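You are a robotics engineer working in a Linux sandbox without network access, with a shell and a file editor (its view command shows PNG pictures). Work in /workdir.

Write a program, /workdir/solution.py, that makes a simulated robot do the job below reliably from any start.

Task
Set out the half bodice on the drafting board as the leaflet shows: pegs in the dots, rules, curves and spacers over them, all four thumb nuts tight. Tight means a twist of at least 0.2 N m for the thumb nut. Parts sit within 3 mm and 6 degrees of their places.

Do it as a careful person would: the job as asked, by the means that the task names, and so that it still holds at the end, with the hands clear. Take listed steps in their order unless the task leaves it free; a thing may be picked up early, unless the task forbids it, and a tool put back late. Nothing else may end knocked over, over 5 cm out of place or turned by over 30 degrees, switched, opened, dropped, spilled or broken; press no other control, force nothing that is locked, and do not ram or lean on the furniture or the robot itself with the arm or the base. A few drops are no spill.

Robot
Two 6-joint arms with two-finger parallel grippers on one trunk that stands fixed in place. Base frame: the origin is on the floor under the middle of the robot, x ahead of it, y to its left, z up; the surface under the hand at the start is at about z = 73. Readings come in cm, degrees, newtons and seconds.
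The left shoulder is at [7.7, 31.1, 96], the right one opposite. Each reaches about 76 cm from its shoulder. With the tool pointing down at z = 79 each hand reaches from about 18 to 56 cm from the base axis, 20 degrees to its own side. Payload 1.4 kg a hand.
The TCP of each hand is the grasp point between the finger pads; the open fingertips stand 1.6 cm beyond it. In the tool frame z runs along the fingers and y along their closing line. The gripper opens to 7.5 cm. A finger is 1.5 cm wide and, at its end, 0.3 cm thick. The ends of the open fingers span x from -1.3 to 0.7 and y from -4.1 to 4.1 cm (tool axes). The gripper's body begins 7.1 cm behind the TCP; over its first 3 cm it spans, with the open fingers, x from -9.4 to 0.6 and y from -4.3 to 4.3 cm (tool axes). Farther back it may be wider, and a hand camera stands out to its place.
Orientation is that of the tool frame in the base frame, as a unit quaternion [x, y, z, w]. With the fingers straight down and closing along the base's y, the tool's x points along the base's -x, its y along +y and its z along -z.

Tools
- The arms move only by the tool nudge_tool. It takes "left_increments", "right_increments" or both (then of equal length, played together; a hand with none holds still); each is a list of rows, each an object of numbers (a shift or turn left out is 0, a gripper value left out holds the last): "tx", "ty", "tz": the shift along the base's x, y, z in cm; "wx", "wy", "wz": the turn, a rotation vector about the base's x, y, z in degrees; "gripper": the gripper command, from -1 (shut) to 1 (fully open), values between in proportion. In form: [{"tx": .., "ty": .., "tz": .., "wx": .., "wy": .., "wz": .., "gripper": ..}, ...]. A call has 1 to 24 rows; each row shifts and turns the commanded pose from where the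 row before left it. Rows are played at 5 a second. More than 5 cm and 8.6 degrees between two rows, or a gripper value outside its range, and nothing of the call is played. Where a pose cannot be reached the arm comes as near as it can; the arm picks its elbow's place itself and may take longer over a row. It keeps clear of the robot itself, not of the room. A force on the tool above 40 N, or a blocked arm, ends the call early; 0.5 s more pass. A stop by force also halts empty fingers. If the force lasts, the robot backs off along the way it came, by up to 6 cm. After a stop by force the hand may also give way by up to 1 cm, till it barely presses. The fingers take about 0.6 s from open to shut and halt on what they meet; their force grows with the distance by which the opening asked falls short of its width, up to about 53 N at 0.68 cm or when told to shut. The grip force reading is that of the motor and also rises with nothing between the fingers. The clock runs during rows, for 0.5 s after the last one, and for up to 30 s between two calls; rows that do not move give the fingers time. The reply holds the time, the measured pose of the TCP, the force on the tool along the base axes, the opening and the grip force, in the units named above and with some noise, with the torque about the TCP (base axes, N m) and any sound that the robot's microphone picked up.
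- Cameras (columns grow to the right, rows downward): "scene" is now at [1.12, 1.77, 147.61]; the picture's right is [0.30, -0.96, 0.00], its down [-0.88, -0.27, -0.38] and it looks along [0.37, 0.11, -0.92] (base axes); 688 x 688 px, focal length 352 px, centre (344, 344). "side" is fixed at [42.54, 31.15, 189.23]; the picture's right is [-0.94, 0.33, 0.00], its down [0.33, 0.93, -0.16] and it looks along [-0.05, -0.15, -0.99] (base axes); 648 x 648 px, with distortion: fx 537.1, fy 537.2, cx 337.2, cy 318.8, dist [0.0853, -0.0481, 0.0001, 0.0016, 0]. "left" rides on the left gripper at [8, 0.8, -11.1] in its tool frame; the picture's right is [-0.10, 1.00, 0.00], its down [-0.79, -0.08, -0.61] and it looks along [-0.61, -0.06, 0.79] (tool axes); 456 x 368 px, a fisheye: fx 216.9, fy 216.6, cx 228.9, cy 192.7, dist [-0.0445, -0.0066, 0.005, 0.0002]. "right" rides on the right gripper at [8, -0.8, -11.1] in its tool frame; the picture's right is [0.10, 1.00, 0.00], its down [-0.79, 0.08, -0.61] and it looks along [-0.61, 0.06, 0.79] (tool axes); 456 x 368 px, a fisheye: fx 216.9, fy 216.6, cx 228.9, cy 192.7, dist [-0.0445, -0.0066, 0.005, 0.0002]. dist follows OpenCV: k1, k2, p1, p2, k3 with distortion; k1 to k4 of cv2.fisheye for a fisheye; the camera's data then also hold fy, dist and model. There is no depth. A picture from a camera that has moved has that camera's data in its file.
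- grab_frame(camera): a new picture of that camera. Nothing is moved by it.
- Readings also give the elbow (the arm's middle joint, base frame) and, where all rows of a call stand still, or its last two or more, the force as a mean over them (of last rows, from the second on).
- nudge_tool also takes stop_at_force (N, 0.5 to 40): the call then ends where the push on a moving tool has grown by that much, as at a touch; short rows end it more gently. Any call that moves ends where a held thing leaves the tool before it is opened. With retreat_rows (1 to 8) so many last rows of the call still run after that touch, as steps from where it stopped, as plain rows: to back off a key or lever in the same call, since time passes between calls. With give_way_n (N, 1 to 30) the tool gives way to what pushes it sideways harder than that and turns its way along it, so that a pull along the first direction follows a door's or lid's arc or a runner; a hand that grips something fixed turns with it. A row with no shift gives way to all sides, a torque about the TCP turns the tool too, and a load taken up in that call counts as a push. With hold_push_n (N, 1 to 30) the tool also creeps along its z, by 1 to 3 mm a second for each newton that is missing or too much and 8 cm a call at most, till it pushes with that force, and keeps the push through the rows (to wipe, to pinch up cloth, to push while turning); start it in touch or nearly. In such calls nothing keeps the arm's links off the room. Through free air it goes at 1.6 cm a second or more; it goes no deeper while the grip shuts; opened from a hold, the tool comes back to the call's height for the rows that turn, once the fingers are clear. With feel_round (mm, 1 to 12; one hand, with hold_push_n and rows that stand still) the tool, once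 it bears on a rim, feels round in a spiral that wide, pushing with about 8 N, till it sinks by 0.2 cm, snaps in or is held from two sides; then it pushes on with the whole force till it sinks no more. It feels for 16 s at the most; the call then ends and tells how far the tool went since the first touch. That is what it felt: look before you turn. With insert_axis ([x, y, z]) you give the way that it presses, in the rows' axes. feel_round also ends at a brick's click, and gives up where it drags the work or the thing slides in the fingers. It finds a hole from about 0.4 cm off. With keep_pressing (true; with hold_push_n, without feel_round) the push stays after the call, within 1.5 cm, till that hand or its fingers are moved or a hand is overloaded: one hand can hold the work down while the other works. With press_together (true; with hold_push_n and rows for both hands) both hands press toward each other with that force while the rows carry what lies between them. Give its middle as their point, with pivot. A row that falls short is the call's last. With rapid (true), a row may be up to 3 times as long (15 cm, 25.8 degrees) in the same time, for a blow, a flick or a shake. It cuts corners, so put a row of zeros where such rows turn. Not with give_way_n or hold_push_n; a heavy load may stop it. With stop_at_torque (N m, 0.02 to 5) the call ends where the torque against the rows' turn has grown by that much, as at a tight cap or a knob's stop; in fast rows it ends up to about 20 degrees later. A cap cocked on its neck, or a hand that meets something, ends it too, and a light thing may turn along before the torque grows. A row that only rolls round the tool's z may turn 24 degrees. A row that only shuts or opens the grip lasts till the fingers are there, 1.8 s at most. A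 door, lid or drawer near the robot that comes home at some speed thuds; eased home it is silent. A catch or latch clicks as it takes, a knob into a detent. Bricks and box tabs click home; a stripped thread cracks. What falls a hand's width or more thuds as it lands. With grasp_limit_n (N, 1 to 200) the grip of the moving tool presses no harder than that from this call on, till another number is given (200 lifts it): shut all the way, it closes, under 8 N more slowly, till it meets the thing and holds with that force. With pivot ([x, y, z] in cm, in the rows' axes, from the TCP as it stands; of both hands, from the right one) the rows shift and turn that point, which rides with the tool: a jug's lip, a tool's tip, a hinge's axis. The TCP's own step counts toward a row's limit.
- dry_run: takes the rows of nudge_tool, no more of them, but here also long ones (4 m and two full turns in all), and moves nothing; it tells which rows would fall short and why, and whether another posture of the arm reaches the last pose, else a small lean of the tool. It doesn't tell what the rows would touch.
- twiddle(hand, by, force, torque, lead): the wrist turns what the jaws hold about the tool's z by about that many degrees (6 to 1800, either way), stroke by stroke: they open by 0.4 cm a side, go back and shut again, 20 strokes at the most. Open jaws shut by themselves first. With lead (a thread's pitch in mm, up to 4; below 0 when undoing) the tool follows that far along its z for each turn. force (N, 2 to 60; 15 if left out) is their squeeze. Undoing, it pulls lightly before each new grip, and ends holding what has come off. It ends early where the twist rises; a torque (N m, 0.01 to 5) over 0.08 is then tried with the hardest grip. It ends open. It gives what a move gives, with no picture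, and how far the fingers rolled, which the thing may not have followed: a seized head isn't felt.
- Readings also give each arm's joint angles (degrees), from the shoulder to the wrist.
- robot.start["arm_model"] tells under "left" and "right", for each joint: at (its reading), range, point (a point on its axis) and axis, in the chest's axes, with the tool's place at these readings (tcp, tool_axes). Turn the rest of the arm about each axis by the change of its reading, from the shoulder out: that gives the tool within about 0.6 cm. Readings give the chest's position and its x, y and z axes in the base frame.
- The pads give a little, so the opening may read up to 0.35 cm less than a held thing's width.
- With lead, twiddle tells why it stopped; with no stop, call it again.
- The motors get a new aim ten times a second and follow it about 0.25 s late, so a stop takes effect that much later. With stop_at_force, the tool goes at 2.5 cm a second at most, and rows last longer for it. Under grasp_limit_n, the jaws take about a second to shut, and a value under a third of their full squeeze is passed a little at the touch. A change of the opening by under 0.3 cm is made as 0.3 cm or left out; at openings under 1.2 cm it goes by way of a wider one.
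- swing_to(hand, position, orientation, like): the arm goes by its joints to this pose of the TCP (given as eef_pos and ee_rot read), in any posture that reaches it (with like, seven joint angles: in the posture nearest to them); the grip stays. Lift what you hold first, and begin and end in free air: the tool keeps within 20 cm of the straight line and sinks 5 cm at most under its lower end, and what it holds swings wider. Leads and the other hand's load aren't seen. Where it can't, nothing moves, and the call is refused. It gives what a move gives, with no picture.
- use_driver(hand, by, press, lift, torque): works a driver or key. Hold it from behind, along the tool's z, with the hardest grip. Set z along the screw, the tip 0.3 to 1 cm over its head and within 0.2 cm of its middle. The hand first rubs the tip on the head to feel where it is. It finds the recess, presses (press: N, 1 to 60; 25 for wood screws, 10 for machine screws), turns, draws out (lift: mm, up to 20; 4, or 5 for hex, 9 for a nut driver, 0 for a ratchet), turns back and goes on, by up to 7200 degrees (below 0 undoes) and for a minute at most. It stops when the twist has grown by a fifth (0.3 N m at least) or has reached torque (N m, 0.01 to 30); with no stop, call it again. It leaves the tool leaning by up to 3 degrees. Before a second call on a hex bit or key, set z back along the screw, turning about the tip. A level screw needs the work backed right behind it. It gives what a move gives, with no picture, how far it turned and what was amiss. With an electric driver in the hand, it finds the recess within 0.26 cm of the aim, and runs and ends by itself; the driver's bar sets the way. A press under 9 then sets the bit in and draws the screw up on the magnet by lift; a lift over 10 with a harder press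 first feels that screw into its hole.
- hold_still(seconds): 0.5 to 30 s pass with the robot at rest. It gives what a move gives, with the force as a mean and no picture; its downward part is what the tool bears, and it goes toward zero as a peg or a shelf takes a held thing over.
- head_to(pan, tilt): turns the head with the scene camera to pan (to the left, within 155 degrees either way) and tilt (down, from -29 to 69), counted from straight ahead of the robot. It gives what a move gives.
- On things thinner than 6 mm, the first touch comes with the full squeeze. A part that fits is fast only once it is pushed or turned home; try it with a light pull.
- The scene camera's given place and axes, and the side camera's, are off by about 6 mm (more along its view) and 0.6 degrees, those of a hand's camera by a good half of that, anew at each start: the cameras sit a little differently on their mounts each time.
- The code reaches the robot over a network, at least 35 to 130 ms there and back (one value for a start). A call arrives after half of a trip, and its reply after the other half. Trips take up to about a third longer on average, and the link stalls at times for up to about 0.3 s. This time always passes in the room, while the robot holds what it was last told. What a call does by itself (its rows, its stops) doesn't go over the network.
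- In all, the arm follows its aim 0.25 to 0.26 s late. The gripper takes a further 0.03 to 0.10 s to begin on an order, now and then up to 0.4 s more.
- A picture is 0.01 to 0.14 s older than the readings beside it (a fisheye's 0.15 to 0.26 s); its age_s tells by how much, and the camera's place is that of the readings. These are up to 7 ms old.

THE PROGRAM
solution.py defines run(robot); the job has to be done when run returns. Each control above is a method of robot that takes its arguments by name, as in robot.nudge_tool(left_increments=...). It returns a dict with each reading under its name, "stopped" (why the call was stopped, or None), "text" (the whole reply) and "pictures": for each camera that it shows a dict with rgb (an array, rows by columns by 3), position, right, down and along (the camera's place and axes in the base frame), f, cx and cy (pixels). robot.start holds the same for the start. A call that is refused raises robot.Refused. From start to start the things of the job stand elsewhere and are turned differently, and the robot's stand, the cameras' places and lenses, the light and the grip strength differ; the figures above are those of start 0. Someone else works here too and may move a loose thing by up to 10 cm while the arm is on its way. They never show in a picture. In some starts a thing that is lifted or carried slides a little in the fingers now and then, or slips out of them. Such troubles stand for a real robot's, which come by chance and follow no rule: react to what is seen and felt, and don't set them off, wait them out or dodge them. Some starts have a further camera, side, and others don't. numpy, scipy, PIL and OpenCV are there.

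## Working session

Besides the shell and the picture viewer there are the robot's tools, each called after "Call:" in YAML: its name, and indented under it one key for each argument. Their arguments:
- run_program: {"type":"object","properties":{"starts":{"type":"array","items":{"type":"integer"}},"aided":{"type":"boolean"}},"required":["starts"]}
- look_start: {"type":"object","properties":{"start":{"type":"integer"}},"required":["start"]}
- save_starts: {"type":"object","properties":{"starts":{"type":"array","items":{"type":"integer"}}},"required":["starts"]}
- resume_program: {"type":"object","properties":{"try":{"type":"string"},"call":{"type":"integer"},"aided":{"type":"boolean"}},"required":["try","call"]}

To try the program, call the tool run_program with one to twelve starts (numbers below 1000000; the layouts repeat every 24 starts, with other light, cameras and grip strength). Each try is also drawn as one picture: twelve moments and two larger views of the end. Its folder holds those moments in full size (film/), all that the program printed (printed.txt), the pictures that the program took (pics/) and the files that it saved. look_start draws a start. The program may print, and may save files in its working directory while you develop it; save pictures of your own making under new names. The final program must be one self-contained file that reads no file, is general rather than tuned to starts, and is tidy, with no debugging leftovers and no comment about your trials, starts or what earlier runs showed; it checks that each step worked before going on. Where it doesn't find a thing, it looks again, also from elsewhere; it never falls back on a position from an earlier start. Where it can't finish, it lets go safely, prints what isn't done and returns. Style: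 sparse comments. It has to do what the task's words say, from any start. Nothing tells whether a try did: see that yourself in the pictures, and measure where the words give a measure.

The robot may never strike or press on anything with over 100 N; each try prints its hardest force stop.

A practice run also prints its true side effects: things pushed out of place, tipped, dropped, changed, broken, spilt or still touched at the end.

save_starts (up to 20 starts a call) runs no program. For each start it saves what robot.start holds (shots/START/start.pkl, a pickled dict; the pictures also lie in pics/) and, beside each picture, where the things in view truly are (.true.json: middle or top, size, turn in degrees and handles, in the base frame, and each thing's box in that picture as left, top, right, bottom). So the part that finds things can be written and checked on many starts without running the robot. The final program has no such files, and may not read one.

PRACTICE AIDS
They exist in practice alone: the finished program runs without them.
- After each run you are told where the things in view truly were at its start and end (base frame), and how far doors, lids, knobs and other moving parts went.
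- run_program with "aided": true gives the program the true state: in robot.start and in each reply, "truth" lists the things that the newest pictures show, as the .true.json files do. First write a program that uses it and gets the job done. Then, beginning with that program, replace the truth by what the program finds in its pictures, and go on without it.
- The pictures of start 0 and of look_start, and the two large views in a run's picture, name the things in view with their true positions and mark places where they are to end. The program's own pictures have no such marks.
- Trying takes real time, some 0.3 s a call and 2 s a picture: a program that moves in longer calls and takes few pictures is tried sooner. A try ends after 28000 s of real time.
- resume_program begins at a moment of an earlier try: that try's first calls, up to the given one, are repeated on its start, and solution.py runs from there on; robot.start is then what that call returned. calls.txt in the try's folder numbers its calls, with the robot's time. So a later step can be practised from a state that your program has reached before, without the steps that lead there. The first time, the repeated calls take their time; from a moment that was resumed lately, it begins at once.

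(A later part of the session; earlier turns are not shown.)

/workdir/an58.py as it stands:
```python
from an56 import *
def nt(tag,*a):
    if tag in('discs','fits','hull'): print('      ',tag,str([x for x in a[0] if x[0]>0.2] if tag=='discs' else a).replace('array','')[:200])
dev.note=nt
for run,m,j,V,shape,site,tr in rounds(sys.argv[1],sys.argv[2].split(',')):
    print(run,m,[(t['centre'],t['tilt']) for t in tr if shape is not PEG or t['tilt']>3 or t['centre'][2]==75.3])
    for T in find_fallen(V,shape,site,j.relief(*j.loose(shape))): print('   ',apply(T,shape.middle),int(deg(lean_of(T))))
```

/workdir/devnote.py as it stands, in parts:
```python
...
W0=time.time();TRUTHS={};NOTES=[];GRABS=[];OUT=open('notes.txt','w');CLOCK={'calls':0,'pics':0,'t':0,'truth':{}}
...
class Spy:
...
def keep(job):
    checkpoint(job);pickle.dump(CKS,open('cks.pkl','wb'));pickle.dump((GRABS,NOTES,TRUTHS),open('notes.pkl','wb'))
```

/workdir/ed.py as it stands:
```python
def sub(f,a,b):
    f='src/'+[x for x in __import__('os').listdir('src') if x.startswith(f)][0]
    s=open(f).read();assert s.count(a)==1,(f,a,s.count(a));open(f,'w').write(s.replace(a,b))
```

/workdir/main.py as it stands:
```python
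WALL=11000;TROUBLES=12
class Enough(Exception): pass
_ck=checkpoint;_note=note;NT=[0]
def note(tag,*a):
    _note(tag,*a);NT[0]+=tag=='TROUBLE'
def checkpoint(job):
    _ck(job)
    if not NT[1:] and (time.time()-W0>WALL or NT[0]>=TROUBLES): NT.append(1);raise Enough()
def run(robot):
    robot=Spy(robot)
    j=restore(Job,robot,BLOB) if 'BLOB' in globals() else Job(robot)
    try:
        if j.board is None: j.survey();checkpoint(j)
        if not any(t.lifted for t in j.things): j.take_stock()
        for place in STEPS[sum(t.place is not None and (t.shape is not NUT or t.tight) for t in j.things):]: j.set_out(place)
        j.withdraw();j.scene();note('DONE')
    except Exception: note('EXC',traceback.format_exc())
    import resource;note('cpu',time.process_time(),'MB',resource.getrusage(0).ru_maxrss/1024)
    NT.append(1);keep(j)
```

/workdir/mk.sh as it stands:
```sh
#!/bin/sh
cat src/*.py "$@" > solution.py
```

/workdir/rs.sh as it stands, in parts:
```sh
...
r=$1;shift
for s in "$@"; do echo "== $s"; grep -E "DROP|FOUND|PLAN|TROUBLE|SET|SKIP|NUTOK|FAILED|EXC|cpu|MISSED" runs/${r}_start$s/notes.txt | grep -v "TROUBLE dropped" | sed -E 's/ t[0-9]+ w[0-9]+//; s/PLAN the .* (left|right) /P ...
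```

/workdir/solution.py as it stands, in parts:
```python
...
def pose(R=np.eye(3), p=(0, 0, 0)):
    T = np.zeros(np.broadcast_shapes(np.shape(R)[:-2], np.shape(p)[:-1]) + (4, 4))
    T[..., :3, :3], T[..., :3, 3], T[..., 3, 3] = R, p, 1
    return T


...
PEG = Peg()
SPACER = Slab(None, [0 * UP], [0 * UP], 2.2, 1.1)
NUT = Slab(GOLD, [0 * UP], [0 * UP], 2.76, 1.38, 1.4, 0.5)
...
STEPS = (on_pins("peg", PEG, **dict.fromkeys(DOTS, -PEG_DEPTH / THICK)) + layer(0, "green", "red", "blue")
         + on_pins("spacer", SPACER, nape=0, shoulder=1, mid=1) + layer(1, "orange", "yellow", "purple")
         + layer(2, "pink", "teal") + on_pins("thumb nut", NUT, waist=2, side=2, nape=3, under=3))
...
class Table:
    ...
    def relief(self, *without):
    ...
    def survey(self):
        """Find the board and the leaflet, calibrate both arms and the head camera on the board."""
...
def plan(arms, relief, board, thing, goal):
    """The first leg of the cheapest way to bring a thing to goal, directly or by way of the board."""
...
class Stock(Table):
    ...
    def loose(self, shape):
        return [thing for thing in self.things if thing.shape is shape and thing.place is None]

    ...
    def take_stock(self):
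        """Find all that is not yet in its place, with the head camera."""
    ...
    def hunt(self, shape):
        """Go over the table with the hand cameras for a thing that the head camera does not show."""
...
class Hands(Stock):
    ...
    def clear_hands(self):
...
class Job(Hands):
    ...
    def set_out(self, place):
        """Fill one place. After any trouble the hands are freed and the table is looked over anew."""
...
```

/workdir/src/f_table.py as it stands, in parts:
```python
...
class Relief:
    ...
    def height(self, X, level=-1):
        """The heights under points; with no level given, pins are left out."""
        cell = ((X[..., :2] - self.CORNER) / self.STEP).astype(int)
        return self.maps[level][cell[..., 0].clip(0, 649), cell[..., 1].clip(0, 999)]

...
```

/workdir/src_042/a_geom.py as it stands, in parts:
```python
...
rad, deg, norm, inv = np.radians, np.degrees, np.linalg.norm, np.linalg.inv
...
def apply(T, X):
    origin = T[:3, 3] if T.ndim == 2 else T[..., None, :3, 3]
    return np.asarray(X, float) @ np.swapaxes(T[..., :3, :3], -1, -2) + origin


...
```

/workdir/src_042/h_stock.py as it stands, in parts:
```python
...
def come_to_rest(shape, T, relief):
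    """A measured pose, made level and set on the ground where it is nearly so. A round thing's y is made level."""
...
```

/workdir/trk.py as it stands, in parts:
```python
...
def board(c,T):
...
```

```bash
cd /workdir && cat > e3.py <<'E'
from ed import sub
sub('h','if score > (0.7 if shape is NUT else 0.45)]','if score > {NUT: 0.7, SPACER: 0.45}.get(shape, 0.35)]')
E
python3 e3.py; cat > exp23.py <<'E'
# hunt, the farthest nut, the stud by the plate
class Skip(Exception): pass
_ck=checkpoint;_note=note;NT=[0,0,0]
def note(tag,*a):
    _note(tag,*a);NT[0]+=tag=='TROUBLE'
    if tag=='cw':
        NT[2]+=1
        if NT[2]>=4: NT[2]=0;raise Skip()
def checkpoint(job):
    _ck(job)
    if not NT[1] and (time.time()-W0>WALL or NT[0]>=5): NT[1]=1;raise Skip()
_choose=Job.choose
def choose(self,place):
    if place.shape is not NUT: return _choose(self,place)
    things=[t for t in self.loose(NUT) if t.pose is not None];t=max(things,key=lambda t:100*t.lifted+t.pose[0,3]+50*t.traced)
    leg=plan(self.arms,self.relief(t),self.board,t,self.board@place.pose)
    return (leg,t) if leg else (None,None)
Job.choose=choose
def run(robot):
    robot=Spy(robot);j=Job(robot)
    try:
        j.survey();j.take_stock();checkpoint(j)
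        try: j.set_out(STEPS[19])
        except (Skip,Trouble) as e: note('SKIP',e)
        NT[1]=1;j.mishaps=[];j.clear_hands()
        lost=[t for t in j.things if t.pose is None and t.place is None]
        if not lost:
            lost=[np.random.default_rng(int(abs(robot.start['left_eef_pos'][0])*100)).choice([t for t in j.things if t.shape is not PEG and t.place is None])]
        for t in lost[:1]:
            note('DROP',t.name,t.pose is not None and t.pose[:3,3]);t.pose=None;j.hunt(t.shape);note('SET',t.pose is not None)
    except Exception: note('EXC',traceback.format_exc())
    note('cpu',time.process_time());NT[1]=1;keep(j)
WALL=1000
E
./mk.sh devnote.py exp23.py; python3 -m pyflakes solution.py | head
```

```text
python3.13: No module named pyflakes
```

Call:
run_program:
  starts: [75,74,87,95,88,56]

```text
start 75: the program ran to its end; ended at 888 s after 412 calls; force stops 0; side effects: none; picture: runs/043_start75/film.png
truly, at the start (base frame, cm): drafting board middle [32.6, 13.0, 75.9], turned -91.0 degrees; brass peg middle [54.7, 31.9, 75.8], turned 84.0 degrees; brass peg middle [54.3, 27.9, 75.8], turned 84.0 degrees; brass peg middle [53.9, 23.9, 75.8], turned 84.0 degrees; brass peg middle [53.5, 19.9, 75.8], turned 84.0 degrees; brass peg middle [53.1, 16.0, 75.8], turned 84.0 degrees; blue centre line rule middle [39.0, 41.9, 73.4], turned 0.0 degrees; red armhole line rule middle [31.5, 50.9, 73.4], turned 1.0 degrees; green side seam rule middle [38.7, -13.9, 73.4], turned -1.0 degrees; yellow chest line rule middle [35.0, 46.1, 73.4], turned 180.0 degrees; orange waist line rule middle [41.2, 59.6, 73.4], turned -178.0 degrees; purple neckline curve middle [22.1, -26.0, 73.4], turned -90.0 degrees; teal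 shoulder rule middle [38.1, -24.3, 73.4], turned 24.0 degrees; pink armhole curve middle [42.3, -40.2, 73.4], turned 169.0 degrees; black spacer middle [52.9, 47.1, 73.4], turned 124.0 degrees; black spacer middle [51.9, -4.9, 73.4], turned 53.0 degrees
truly, at the end (base frame, cm): drafting board middle [32.6, 13.0, 75.9], turned -91.0 degrees; brass peg middle [54.7, 31.9, 75.8], turned 84.0 degrees; brass peg middle [54.3, 27.9, 75.8], turned 84.0 degrees; brass peg middle [53.9, 23.9, 75.8], turned 84.0 degrees; brass peg middle [53.5, 19.9, 75.8], turned 84.0 degrees; brass peg middle [53.1, 16.0, 75.8], turned 84.0 degrees; blue centre line rule middle [39.0, 41.9, 73.4], turned 0.0 degrees; red armhole line rule middle [31.5, 50.9, 73.4], turned 1.0 degrees; green side seam rule middle [38.7, -13.9, 73.4], turned -1.0 degrees; yellow chest line rule middle [35.0, 46.1, 73.4], turned 180.0 degrees; orange waist line rule middle [41.2, 59.6, 73.4], turned -178.0 degrees; purple neckline curve middle [22.1, -26.0, 73.4], turned -90.0 degrees; teal shoulder rule middle [38.1, -24.3, 73.4], turned 24.0 degrees; pink armhole curve middle [42.3, -40.2, 73.4], turned 169.0 degrees; black spacer middle [52.9, 47.1, 73.4], turned 124.0 degrees; black spacer middle [51.9, -4.9, 73.4], turned 53.0 degrees

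start 74: the program ran to its end; ended at 628 s after 277 calls; force stops 0; side effects: none; picture: runs/043_start74/film.png
truly, at the start (base frame, cm): drafting board middle [36.7, 18.2, 75.9], turned -93.0 degrees; brass peg middle [58.0, 40.3, 75.8], turned 95.0 degrees; brass peg middle [58.3, 36.3, 75.8], turned 95.0 degrees; brass peg middle [58.6, 32.3, 75.8], turned 95.0 degrees; brass peg middle [59.0, 28.3, 75.8], turned 95.0 degrees; brass peg middle [59.3, 24.3, 75.8], turned 95.0 degrees; blue centre line rule middle [41.5, 45.5, 73.4], turned 0.0 degrees; red armhole line rule middle [33.8, 60.6, 73.4], turned -8.0 degrees; green side seam rule middle [33.5, -10.5, 73.4], turned 7.0 degrees; yellow chest line rule middle [33.9, 50.3, 73.4], turned -180.0 degrees; orange waist line rule middle [39.2, 67.2, 73.4], turned 176.0 degrees; purple neckline curve middle [29.9, -25.5, 73.4], turned -101.0 degrees; teal shoulder rule middle [55.9, -21.9, 73.4], turned 44.0 degrees; pink armhole curve middle [43.4, -22.1, 73.4], turned -94.0 degrees; black spacer middle [58.6, 17.0, 73.4], turned 78.0 degrees; black spacer middle [56.0, 10.4, 73.4], turned 124.0 degrees
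truly, at the end (base frame, cm): drafting board middle [36.7, 18.2, 75.9], turned -93.0 degrees; brass peg middle [58.0, 40.3, 75.8], turned 95.0 degrees; brass peg middle [58.3, 36.3, 75.8], turned 95.0 degrees; brass peg middle [58.6, 32.3, 75.8], turned 95.0 degrees; brass peg middle [59.0, 28.3, 75.8], turned 95.0 degrees; brass peg middle [59.3, 24.3, 75.8], turned 95.0 degrees; blue centre line rule middle [41.5, 45.5, 73.4], turned 0.0 degrees; red armhole line rule middle [33.8, 60.6, 73.4], turned -8.0 degrees; green side seam rule middle [33.5, -10.5, 73.4], turned 7.0 degrees; yellow chest line rule middle [33.9, 50.3, 73.4], turned -180.0 degrees; orange waist line rule middle [39.2, 67.2, 73.4], turned 176.0 degrees; purple neckline curve middle [29.9, -25.5, 73.4], turned -101.0 degrees; teal shoulder rule middle [55.9, -21.9, 73.4], turned 44.0 degrees; pink armhole curve middle [43.4, -22.1, 73.4], turned -94.0 degrees; black spacer middle [58.6, 17.0, 73.4], turned 78.0 degrees; black spacer middle [56.0, 10.4, 73.4], turned 124.0 degrees

start 87: the program ran to its end; ended at 469 s after 210 calls; force stops 0; side effects: none; picture: runs/043_start87/film.png
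truly, at the start (base frame, cm): drafting board middle [31.3, 12.5, 75.9], turned -90.0 degrees; brass peg middle [56.9, 34.8, 75.8], turned 85.0 degrees; brass peg middle [56.5, 30.9, 75.8], turned 85.0 degrees; brass peg middle [56.2, 26.9, 75.8], turned 85.0 degrees; brass peg middle [55.8, 22.9, 75.8], turned 85.0 degrees; brass peg middle [55.4, 18.9, 75.8], turned 85.0 degrees; blue centre line rule middle [36.5, 40.5, 73.4], turned 0.0 degrees; red armhole line rule middle [38.6, 50.8, 73.4], turned -3.0 degrees; green side seam rule middle [28.2, -17.4, 73.4], turned 8.0 degrees; yellow chest line rule middle [33.2, 45.4, 73.4], turned -179.0 degrees; orange waist line rule middle [35.9, 59.2, 73.4], turned -13.0 degrees; purple neckline curve middle [24.7, -31.6, 73.4], turned -103.0 degrees; teal shoulder rule middle [45.2, -25.2, 73.4], turned -73.0 degrees; pink armhole curve middle [45.8, -37.8, 73.4], turned 3.0 degrees; black spacer middle [56.9, 9.4, 73.4], turned -74.0 degrees; black spacer middle [53.6, 13.5, 73.4], turned 8.0 degrees
truly, at the end (base frame, cm): drafting board middle [31.3, 12.5, 75.9], turned -90.0 degrees; brass peg middle [56.9, 34.8, 75.8], turned 85.0 degrees; brass peg middle [56.5, 30.9, 75.8], turned 85.0 degrees; brass peg middle [56.2, 26.9, 75.8], turned 85.0 degrees; brass peg middle [55.8, 22.9, 75.8], turned 85.0 degrees; brass peg middle [55.4, 18.9, 75.8], turned 85.0 degrees; blue centre line rule middle [36.5, 40.5, 73.4], turned 0.0 degrees; red armhole line rule middle [38.6, 50.8, 73.4], turned -3.0 degrees; green side seam rule middle [28.2, -17.4, 73.4], turned 8.0 degrees; yellow chest line rule middle [33.2, 45.4, 73.4], turned -179.0 degrees; orange waist line rule middle [35.9, 59.2, 73.4], turned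 -13.0 degrees; purple neckline curve middle [24.7, -31.6, 73.4], turned -103.0 degrees; teal shoulder rule middle [45.2, -25.2, 73.4], turned -73.0 degrees; pink armhole curve middle [45.8, -37.8, 73.4], turned 3.0 degrees; black spacer middle [56.9, 9.4, 73.4], turned -74.0 degrees; black spacer middle [53.6, 13.5, 73.4], turned 8.0 degrees

start 95: the program ran to its end; ended at 582 s after 264 calls; force stops 0; side effects: none; picture: runs/043_start95/film.png
truly, at the start (base frame, cm): drafting board middle [31.9, 12.0, 75.9], turned -90.0 degrees; brass peg middle [57.4, 28.1, 75.8], turned 84.0 degrees; brass peg middle [57.0, 24.1, 75.8], turned 84.0 degrees; brass peg middle [56.6, 20.1, 75.8], turned 84.0 degrees; brass peg middle [56.1, 16.2, 75.8], turned 84.0 degrees; brass peg middle [55.7, 12.2, 75.8], turned 84.0 degrees; blue centre line rule middle [35.0, 38.8, 73.4], turned 0.0 degrees; red armhole line rule middle [40.7, 66.5, 73.4], turned 173.0 degrees; green side seam rule middle [29.9, -17.5, 73.4], turned -6.0 degrees; yellow chest line rule middle [43.0, 44.1, 73.4], turned 178.0 degrees; orange waist line rule middle [37.4, 54.7, 73.4], turned 8.0 degrees; purple neckline curve middle [29.6, -29.4, 73.4], turned -88.0 degrees; teal shoulder rule middle [32.5, -41.2, 73.4], turned -30.0 degrees; pink armhole curve middle [46.9, -27.0, 73.4], turned -162.0 degrees; black spacer middle [53.4, -2.2, 73.4], turned 60.0 degrees; black spacer middle [51.5, 6.7, 73.4], turned 122.0 degrees
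truly, at the end (base frame, cm): drafting board middle [31.8, 12.0, 75.9], turned -90.0 degrees; brass peg middle [57.4, 28.1, 75.8], turned 84.0 degrees; brass peg middle [57.0, 24.1, 75.8], turned 84.0 degrees; brass peg middle [56.6, 20.1, 75.8], turned 84.0 degrees; brass peg middle [56.1, 16.2, 75.8], turned 84.0 degrees; brass peg middle [55.7, 12.2, 75.8], turned 84.0 degrees; blue centre line rule middle [35.0, 38.8, 73.4], turned 0.0 degrees; red armhole line rule middle [40.7, 66.5, 73.4], turned 173.0 degrees; green side seam rule middle [29.9, -17.5, 73.4], turned -6.0 degrees; yellow chest line rule middle [43.0, 44.1, 73.4], turned 178.0 degrees; orange waist line rule middle [37.4, 54.7, 73.4], turned 8.0 degrees; purple neckline curve middle [29.6, -29.4, 73.4], turned -88.0 degrees; teal shoulder rule middle [32.5, -41.2, 73.4], turned -30.0 degrees; pink armhole curve middle [46.9, -27.0, 73.4], turned -162.0 degrees; black spacer middle [53.4, -2.2, 73.4], turned 60.0 degrees; black spacer middle [51.5, 6.7, 73.4], turned 122.0 degrees

start 88: the program ran to its end; ended at 653 s after 301 calls; force stops 0; side effects: none; picture: runs/043_start88/film.png
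truly, at the start (base frame, cm): drafting board middle [31.7, 7.4, 75.9], turned -90.0 degrees; brass peg middle [51.6, 30.4, 75.8], turned 88.0 degrees; brass peg middle [51.5, 26.4, 75.8], turned 88.0 degrees; brass peg middle [51.4, 22.4, 75.8], turned 88.0 degrees; brass peg middle [51.3, 18.4, 75.8], turned 88.0 degrees; brass peg middle [51.2, 14.4, 75.8], turned 88.0 degrees; blue centre line rule middle [36.3, 36.8, 73.4], turned 1.0 degrees; red armhole line rule middle [30.4, 49.7, 73.4], turned 2.0 degrees; green side seam rule middle [31.8, -19.8, 73.4], turned 1.0 degrees; yellow chest line rule middle [35.6, 41.8, 73.4], turned 178.0 degrees; orange waist line rule middle [36.5, 57.3, 73.4], turned 14.0 degrees; purple neckline curve middle [25.4, -34.9, 73.4], turned -105.0 degrees; teal shoulder rule middle [54.9, -41.0, 73.4], turned -8.0 degrees; pink armhole curve middle [37.4, -32.4, 73.4], turned -90.0 degrees; black spacer middle [56.3, -1.7, 73.4], turned -174.0 degrees; black spacer middle [56.2, 3.0, 73.4], turned -1.0 degrees
truly, at the end (base frame, cm): drafting board middle [31.7, 7.4, 75.9], turned -90.0 degrees; brass peg middle [51.6, 30.4, 75.8], turned 88.0 degrees; brass peg middle [51.5, 26.4, 75.8], turned 88.0 degrees; brass peg middle [51.4, 22.4, 75.8], turned 88.0 degrees; brass peg middle [51.3, 18.4, 75.8], turned 88.0 degrees; brass peg middle [51.2, 14.4, 75.8], turned 88.0 degrees; blue centre line rule middle [36.3, 36.8, 73.4], turned 1.0 degrees; red armhole line rule middle [30.4, 49.7, 73.4], turned 2.0 degrees; green side seam rule middle [31.8, -19.8, 73.4], turned 1.0 degrees; yellow chest line rule middle [35.6, 41.8, 73.4], turned 178.0 degrees; orange waist line rule middle [36.5, 57.3, 73.4], turned 14.0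 degrees; purple neckline curve middle [25.4, -34.9, 73.4], turned -105.0 degrees; teal shoulder rule middle [54.9, -41.0, 73.4], turned -8.0 degrees; pink armhole curve middle [37.4, -32.4, 73.4], turned -90.0 degrees; black spacer middle [56.3, -1.7, 73.4], turned -174.0 degrees; black spacer middle [56.2, 3.0, 73.4], turned -1.0 degrees

start 56: the program ran to its end; ended at 620 s after 292 calls; force stops 0; side effects: none; picture: runs/043_start56/film.png
truly, at the start (base frame, cm): drafting board middle [31.6, 17.4, 75.9], turned -91.0 degrees; brass peg middle [53.1, 38.6, 75.8], turned 102.0 degrees; brass peg middle [53.9, 34.7, 75.8], turned 102.0 degrees; brass peg middle [54.7, 30.8, 75.8], turned 102.0 degrees; brass peg middle [55.6, 26.9, 75.8], turned 102.0 degrees; brass peg middle [56.4, 23.0, 75.8], turned 102.0 degrees; blue centre line rule middle [35.2, 45.7, 73.4], turned 0.0 degrees; red armhole line rule middle [35.8, 67.2, 73.4], turned 179.0 degrees; green side seam rule middle [26.1, -11.6, 73.4], turned -5.0 degrees; yellow chest line rule middle [46.3, 52.7, 73.4], turned 168.0 degrees; orange waist line rule middle [32.8, 61.4, 73.4], turned 180.0 degrees; purple neckline curve middle [26.5, -29.8, 73.4], turned -33.0 degrees; teal shoulder rule middle [43.5, -18.7, 73.4], turned -67.0 degrees; pink armhole curve middle [48.4, -33.6, 73.4], turned -178.0 degrees; black spacer middle [53.5, 5.4, 73.4], turned 72.0 degrees; black spacer middle [53.5, 12.7, 73.4], turned -51.0 degrees
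truly, at the end (base frame, cm): drafting board middle [31.6, 17.4, 75.9], turned -91.0 degrees; brass peg middle [53.1, 38.6, 75.8], turned 102.0 degrees; brass peg middle [53.9, 34.7, 75.8], turned 102.0 degrees; brass peg middle [54.7, 30.8, 75.8], turned 102.0 degrees; brass peg middle [55.6, 26.9, 75.8], turned 102.0 degrees; brass peg middle [56.4, 23.0, 75.8], turned 102.0 degrees; blue centre line rule middle [35.2, 45.7, 73.4], turned 0.0 degrees; red armhole line rule middle [35.8, 67.2, 73.4], turned 179.0 degrees; green side seam rule middle [26.1, -11.6, 73.4], turned -5.0 degrees; yellow chest line rule middle [46.3, 52.7, 73.4], turned 168.0 degrees; orange waist line rule middle [32.8, 61.4, 73.4], turned 180.0 degrees; purple neckline curve middle [26.5, -29.8, 73.4], turned -33.0 degrees; teal shoulder rule middle [43.5, -18.7, 73.4], turned -67.0 degrees; pink armhole curve middle [48.4, -33.6, 73.4], turned -178.0 degrees; black spacer middle [53.5, 5.4, 73.4], turned 72.0 degrees; black spacer middle [53.5, 12.7, 73.4], turned -51.0 degrees
```

```bash
cd /workdir; for s in 75 74 87 95 88 56; do echo == $s; grep -E "PLAN|TROUBLE|SKIP|SET|DROP|FOUND|EXC|MISSED| dip |thread|strokes| grip |cpu|STOP| cw " runs/043_start$s/notes.txt | sed -E 's/ t[0-9]+ / /; s/PLAN the .* (left|right) /PLAN \1 /; s/([0-9])\.00/\1/g' | cut -c1-112; done
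```

```text
== 75
c118 w132 PLAN right relay 21.15 tilt 48 48 0 0 [14. 83. 32. 19. -4.  1.] [ 65.  44. 108. -17.  -3.   2.]
c128 w142 grip nut over -0.23 off [-1.51 -1.54 -0.14] width 2.58
c138 w159 PLAN left seat 5.71 tilt -10 -10 0 0 [-29.  32. 120.  40.  -0.   3.] [-37.  19. 133.  34.   9. -62.]
c152 w175 grip nut over 0.02 off [ 0.29 -0.41  0.83] width 2.64
c160 w184 dip -0.08 -0.08 [-0.14 -0.78] [-2.2, 2.5, 8.7]
c161 w184 MISSED nut
c175 w198 dip 0.42 0.42 [ 1.56 -1.48] [-3.0, 3.2, 4.2]
c176 w202 thread 0.49 [0.58 0.97] [-1.8, 4.1, 3.2] [-0.06, -0.06, 0.09]
c176 w202 strokes left -10 95 [[-35.0, 13.0, 139.0, 30.0, 10.0, -81.0], [-51.0, 28.0, 118.0, 46.0, 1.0, -2.0]]
c178 w207 cw 93.21 [ 0.14 -0.19  0.72] 2.58 [-2.6, 3.4, 2.8] [0.05, -0.19, 0.12]
c180 w212 cw 186.58 [ 0.07 -0.1   0.62] 2.67 [-3.5, 4.8, 3.1] [-0.08, -0.18, 0.09]
c182 w218 cw 280.90 [ 0.02 -0.01  0.56] 2.61 [-4.4, 3.9, 2.3] [0.04, -0.16, 0.12]
c184 w223 cw 374.38 [ 0.08 -0.1   0.6 ] 2.67 [-3.0, 3.6, 1.9] [0.02, -0.13, 0.07]
c184 w223 SKIP 
c186 w224 DROP pink False
c412 w473 FOUND pink [ 41.71 -41.42  73.4 ] 73 lean 0 yaw 169.29
c412 w473 SET True
c412 w473 cpu 23.15
== 74
c130 w150 PLAN right relay 27.83 tilt 54 54 0 0 [  6.  88.  26.  15. -12.  -8.] [ 51.  34. 140. -45.   2.   3.]
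c147 w164 grip nut over -0.28 off [-5.61 -0.32  0.04] width 2.60
c156 w177 PLAN left seat 1.86 tilt 0 0 0 0 [-47.  42.  96.  36.  -0.  -2.] [-34.  12. 138.  24.  -0. -38.]
c169 w193 grip nut over -0.13 off [-0.11  0.28 -0.32] width 2.64
c192 w218 dip 0.03 0.03 [ 0.64 -0.81] [-2.4, 2.1, 8.5]
c193 w219 MISSED nut
c209 w237 dip 0.43 0.43 [ 2.44 -1.79] [-1.6, 1.8, 3.8]
c210 w241 thread 0.44 [1.12 0.32] [2.4, -3.1, 1.2] [0.21, 0.01, 0.08]
c210 w241 strokes left 10 200 [[-38.0, 3.0, 145.0, 28.0, -10.0, -97.0], [-45.0, 3.0, 145.0, 27.0, 10.0, 96.0]]
c217 w254 cw 196.72 [-0.06 -0.08  0.58] 2.64 [5.5, -3.4, -0.5] [0.24, 0.29, 0.07]
c219 w262 cw 394.59 [ 0.12 -0.07  0.62] 2.64 [5.1, -2.2, -0.1] [0.06, 0.31, 0.1]
c221 w270 cw 593.07 [ 0.11 -0.05  0.63] 2.62 [4.1, -1.5, -0.5] [0.01, 0.1, 0.07]
c223 w280 cw 788.85 [0.09 0.01 0.57] 2.66 [5.8, -0.8, -0.1] [-0.01, 0.26, 0.09]
c223 w280 SKIP 
c225 w282 DROP spacer [55.69  9.37 73.  ]
c277 w346 FOUND spacer [55.61  9.57 73.4 ] 73 lean 0 yaw 0
c277 w346 SET True
c277 w346 cpu 20.10
== 87
c113 w128 PLAN right relay 20.82 tilt 35 35 0 0 [ 8. 65. 64. 19. -2.  0.] [64. 52. 83. 13. -4. -3.]
c123 w138 grip nut over -0.07 off [ 0.79  0.7  -0.15] width 2.58
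c133 w153 PLAN left seat 12.87 tilt -20 -20 0 0 [-25.  40. 111.  49.   0.   3.] [-33.  21. 136.  32.  21. -67.]
c147 w169 grip nut over -0.07 off [-0.52  0.82  0.06] width 2.66
c159 w185 dip 0.35 0.35 [ 1.94 -1.04] [-2.7, 1.8, 5.0]
c160 w190 thread 0.45 [-0.12  1.56] [-3.9, 3.1, 2.4] [-0.01, -0.04, 0.09]
c160 w190 strokes left -20 80 [[-33.0, 18.0, 138.0, 31.0, 21.0, -72.0], [-52.0, 34.0, 111.0, 54.0, 6.0, -11.0]]
c162 w197 cw 78.51 [ 0.01 -0.15  0.64] 2.59 [-2.7, 3.2, 2.8] [0.22, -0.13, 0.07]
c164 w203 cw 157.31 [-0.04 -0.1   0.53] 2.59 [-3.1, 3.1, 1.9] [0.18, -0.02, 0.11]
c166 w209 cw 236.41 [ 0.12 -0.21  0.53] 2.59 [-3.9, 4.5, 2.0] [-0.15, -0.17, 0.12]
c168 w215 cw 315.46 [ 0.03 -0.15  0.53] 2.61 [-2.2, 3.3, 2.6] [0.05, -0.13, 0.09]
c168 w215 SKIP 
c170 w216 DROP spacer [56.73  9.37 73.  ]
c210 w266 FOUND spacer [53.47 13.5  73.4 ] 73 lean 0 yaw 0
c210 w266 FOUND spacer [56.63  9.36 73.4 ] 73 lean 0 yaw 0
c210 w266 SET True
c210 w266 cpu 17.86
== 95
c117 w132 PLAN right relay 21.98 tilt 48 48 0 0 [ 9. 74. 52.  9. 15. 13.] [ 66.  50.  94. -12.  -2.  -2.]
c128 w142 grip nut over -0.15 off [ 3.01 -0.93 -0.36] width 2.67
c138 w156 PLAN left seat 10.77 tilt -10 -10 0 0 [-19.  33. 118.  42.   0.   3.] [-38.  18. 136.  32.  11. -75.]
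c155 w174 grip nut over 0.03 off [0.64 0.04 0.69] width 2.58
c173 w197 dip 0.30 0.30 [ 1.28 -1.02] [-2.4, 1.0, 5.6]
c174 w201 thread 0.38 [-0.08  1.58] [-4.0, 3.9, 2.5] [0.21, -0.08, 0.04]
c174 w201 strokes left -20 95 [[-32.0, 20.0, 136.0, 33.0, 20.0, -74.0], [-53.0, 38.0, 105.0, 60.0, 2.0, -1.0]]
c180 w210 cw 93.06 [-0.01 -0.1   0.31] 2.66 [-4.1, 5.0, -1.0] [0.07, -0.16, 0.09]
c182 w215 cw 186.27 [ 0.01 -0.17  0.66] 2.67 [-2.3, 4.2, 3.3] [-0.06, -0.09, 0.15]
c184 w221 cw 279.26 [ 0.01 -0.13  0.49] 2.65 [-3.0, 4.0, 1.5] [-0.03, -0.24, 0.11]
c186 w227 cw 373.07 [ 0.02 -0.1   0.5 ] 2.60 [-3.4, 4.3, 1.5] [-0.01, -0.14, 0.12]
c186 w227 SKIP 
c188 w229 DROP nut [ 47.15 -16.05  73.  ]
c230 w275 FOUND nut [51.69 -7.04 73.95] 73 lean 0 yaw 0
c264 w314 FOUND nut [ 47.34 -16.38  73.95] 73 lean 0 yaw 0
c264 w314 FOUND nut [51.82 -7.64 73.95] 73 lean 0 yaw 0
c264 w314 FOUND nut [ 53.88 -13.24  73.95] 73 lean 0 yaw 0
c264 w314 SET True
c264 w314 cpu 15.58
== 88
c117 w134 PLAN right relay 22.59 tilt 48 48 0 0 [  1.  64.  69.  10. -34. -38.] [ 67.  50.  94. -13.  -3.  -2.]
c130 w146 grip nut over -0.10 off [ 1.71 -0.31  0.68] width 2.70
c140 w159 PLAN left seat 11.59 tilt -20 -20 0 0 [-20.  38. 114.  46.   0.   5.] [-45.  26. 125.  32.  20. -67.]
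c154 w175 grip nut over -0.08 off [-0.6   0.21  0.48] width 2.57
c170 w195 dip -0.03 -0.03 [-0.89 -1.31] [-2.2, 3.2, 7.1]
c171 w195 MISSED nut
c185 w210 dip 0.44 0.44 [ 1.36 -1.67] [-1.4, 1.2, 3.5]
c186 w213 thread 0.49 [0.35 0.38] [-2.9, 5.6, 2.9] [0.08, 0.07, 0.13]
c186 w213 strokes left -20 80 [[-44.0, 22.0, 130.0, 28.0, 20.0, -77.0], [-59.0, 41.0, 97.0, 58.0, 6.0, -11.0]]
c195 w221 cw 78.27 [ 0.01 -0.2   0.47] 2.63 [-2.6, 5.7, 1.9] [-0.04, -0.07, 0.08]
c197 w227 cw 156.39 [-0.1  -0.06  0.62] 2.60 [-3.7, 5.5, 1.2] [-0.04, -0.03, 0.09]
c199 w232 cw 235.40 [-0.03 -0.09  0.59] 2.63 [-3.3, 6.2, 1.5] [-0.08, -0.11, 0.07]
c201 w237 cw 314.16 [ 0.   -0.12  0.54] 2.68 [-3.8, 5.1, 1.8] [0.06, -0.05, 0.08]
c201 w237 SKIP 
c203 w238 DROP yellow [35.38 41.06 73.  ]
c301 w353 FOUND yellow [35.36 41.28 73.4 ] 73 lean 0 yaw -92.29
c301 w353 SET True
c301 w353 cpu 19.74
== 56
c121 w134 PLAN right relay 26.59 tilt 48 48 0 0 [16. 80. 39. 11. -4. -0.] [ 68.  53.  88. -11.  -1.   3.]
c131 w144 grip nut over -0.18 off [3.49 0.8  1.62] width 2.59
c141 w162 PLAN left seat 11.34 tilt -20 -20 0 0 [-12.  39. 114.  48.  -2.  -4.] [-26.  20. 137.  35.  14. -55.]
c155 w179 grip nut over 0 off [1.41 0.2  0.66] width 2.65
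c167 w192 dip -0.05 -0.05 [-0.65 -0.64] [-0.2, 2.4, 8.7]
c168 w193 MISSED nut
c177 w202 dip 0.43 0.43 [ 3.38 -1.68] [-2.9, 1.7, 5.2]
c178 w205 thread 0.50 [0.51 0.73] [-2.7, 4.5, 2.6] [-0.04, -0.08, 0.1]
c178 w205 strokes left -20 85 [[-22.0, 15.0, 143.0, 31.0, 16.0, -67.0], [-47.0, 29.0, 120.0, 50.0, -0.0, -7.0]]
c180 w209 cw 83.78 [ 0.11 -0.19  0.7 ] 2.65 [-3.6, 2.8, 4.2] [-0.05, -0.16, 0.07]
c182 w214 cw 167.34 [-0.03 -0.06  0.6 ] 2.68 [-2.1, 3.3, 2.0] [0.06, 0.03, 0.08]
c184 w220 cw 251.10 [ 0.07 -0.11  0.53] 2.66 [-2.7, 3.3, 2.8] [-0.03, -0.22, 0.08]
c186 w226 cw 335.07 [ 0.05 -0.08  0.46] 2.59 [-2.4, 2.8, 1.2] [0.03, -0.05, 0.1]
c186 w226 SKIP 
c188 w228 DROP orange [33.06 61.45 73.  ]
c292 w345 FOUND orange [33.59 -4.68 72.16] 71.87 lean 42.37 yaw 88.45
c292 w345 SET True
c292 w345 cpu 19.85
```

```bash
cd /workdir && cat > e3.py <<'E'
from ed import sub
sub('h','''        if all(norm(apply(T, shape.middle) - apply(other, shape.middle)) > 0.8 * shape.width for other in poses):
            poses.append(come_to_rest(shape, T, relief))
    return poses
''','''        core = apply(T, shape.core)
        buried = np.mean(relief.height(core) > core[:, 2] + 0.2) > 0.5
        if not buried and all(norm(apply(T, shape.middle) - apply(other, shape.middle)) > 0.8 * shape.width for other in poses):
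            poses.append(come_to_rest(shape, T, relief))
    return poses
''')
E
python3 e3.py; python3 an58.py '043_start56' orange 2>&1 | tail -5; python3 an58.py '042_start[07]' peg 2>&1 | grep -vE "hull|fits" | cut -c1-100 | head -50; cp -r src src_043; ./mk.sh devnote.py main.py; python3 -c "import solution"
```

```text
       fits ([(0.15, 69, 0), (0.15, 73, 3), (0.16, 78, 7), (0.31, 123, 5)],)
043_start56 279 []
       fits ([(0.11, 53, 6), (0.27, 118, 25), (0.26, 115, 27), (0.11, 53, 3), (0.42, 195, 20), (0.29, 134, 13), (0.34, 175, 14), (0.38, 195, 19), (0.22, 102, 13)],)
043_start56 292 []
       fits ([(0.53, 199, 42), (0.34, 129, 11), (0.3, 114, 11)],)
042_start0 150 [([48.8, 35.2, 73.4], 90)]
    [48.83 35.33 73.39] 90
042_start0 171 [([48.8, 35.2, 73.4], 90)]
    [48.94 35.31 73.39] 90
042_start0 192 [([48.8, 35.2, 73.4], 90)]
    [48.98 35.49 73.39] 90
042_start0 218 [([48.9, 35.1, 73.4], 90)]
    [48.99 35.22 73.39] 90
042_start0 233 [([48.9, 35.1, 73.4], 90)]
    [48.9  35.04 73.39] 90
042_start0 257 [([49.0, 35.0, 73.4], 90)]
    [49.15 35.14 73.39] 90
042_start0 291 [([49.0, 35.0, 73.4], 90), ([48.7, 16.2, 73.4], 90)]
042_start0 321 [([49.0, 35.0, 73.4], 90), ([52.9, 19.7, 73.4], 90), ([52.4, 24.3, 73.4], 90)]
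    [53.22 19.86 73.39] 90
042_start0 345 [([49.0, 35.0, 73.4], 90), ([52.9, 19.7, 73.4], 90), ([52.4, 24.3, 73.4], 90)]
    [52.62 24.46 73.39] 90
042_start0 366 [([49.0, 35.0, 73.4], 90), ([52.9, 19.7, 73.4], 90), ([52.4, 24.3, 73.4], 90)]
    [52.53 24.42 73.39] 90
042_start0 389 [([49.0, 35.0, 73.4], 90), ([53.0, 19.0, 73.4], 90), ([50.6, 23.9, 73.4], 90)]
    [50.8  24.05 73.39] 90
042_start0 419 [([49.0, 35.0, 73.4], 90), ([53.0, 19.0, 73.4], 90), ([24.8, 10.3, 75.6], 90)]
    [24.99 10.28 75.59] 90
042_start0 452 [([49.0, 35.0, 73.4], 90), ([53.0, 19.0, 73.4], 90)]
    [25.1   0.24 77.5 ] 0
042_start7 138 [([51.2, 43.7, 73.4], 90)]
042_start7 177 [([50.9, 44.2, 73.4], 90), ([50.9, 42.4, 73.4], 90)]
    [49.48 41.27 75.59] 90
042_start7 196 [([50.9, 44.2, 73.4], 90), ([50.9, 42.4, 73.4], 90)]
    [51.11 43.24 74.54] 58
042_start7 227 [([50.9, 44.2, 73.4], 90), ([50.9, 42.5, 73.4], 90)]
    [50.92 43.31 74.48] 60
042_start7 254 [([50.9, 44.2, 73.4], 90), ([50.9, 42.5, 73.4], 90)]
    [50.94 43.26 74.58] 56
042_start7 278 [([50.9, 44.2, 73.4], 90), ([50.9, 42.5, 73.4], 90)]
    [50.91 43.24 74.75] 50
042_start7 324 [([50.9, 44.2, 73.4], 90), ([50.9, 42.5, 73.4], 90), ([41.4, 16.5, 75.6], 90)]
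    [41.42 16.63 75.59] 90
042_start7 360 [([50.9, 44.2, 73.4], 90), ([50.9, 42.5, 73.4], 90), ([27.6, 4.7, 77.5], 180)]
    [27.83  4.93 77.5 ] 0
```

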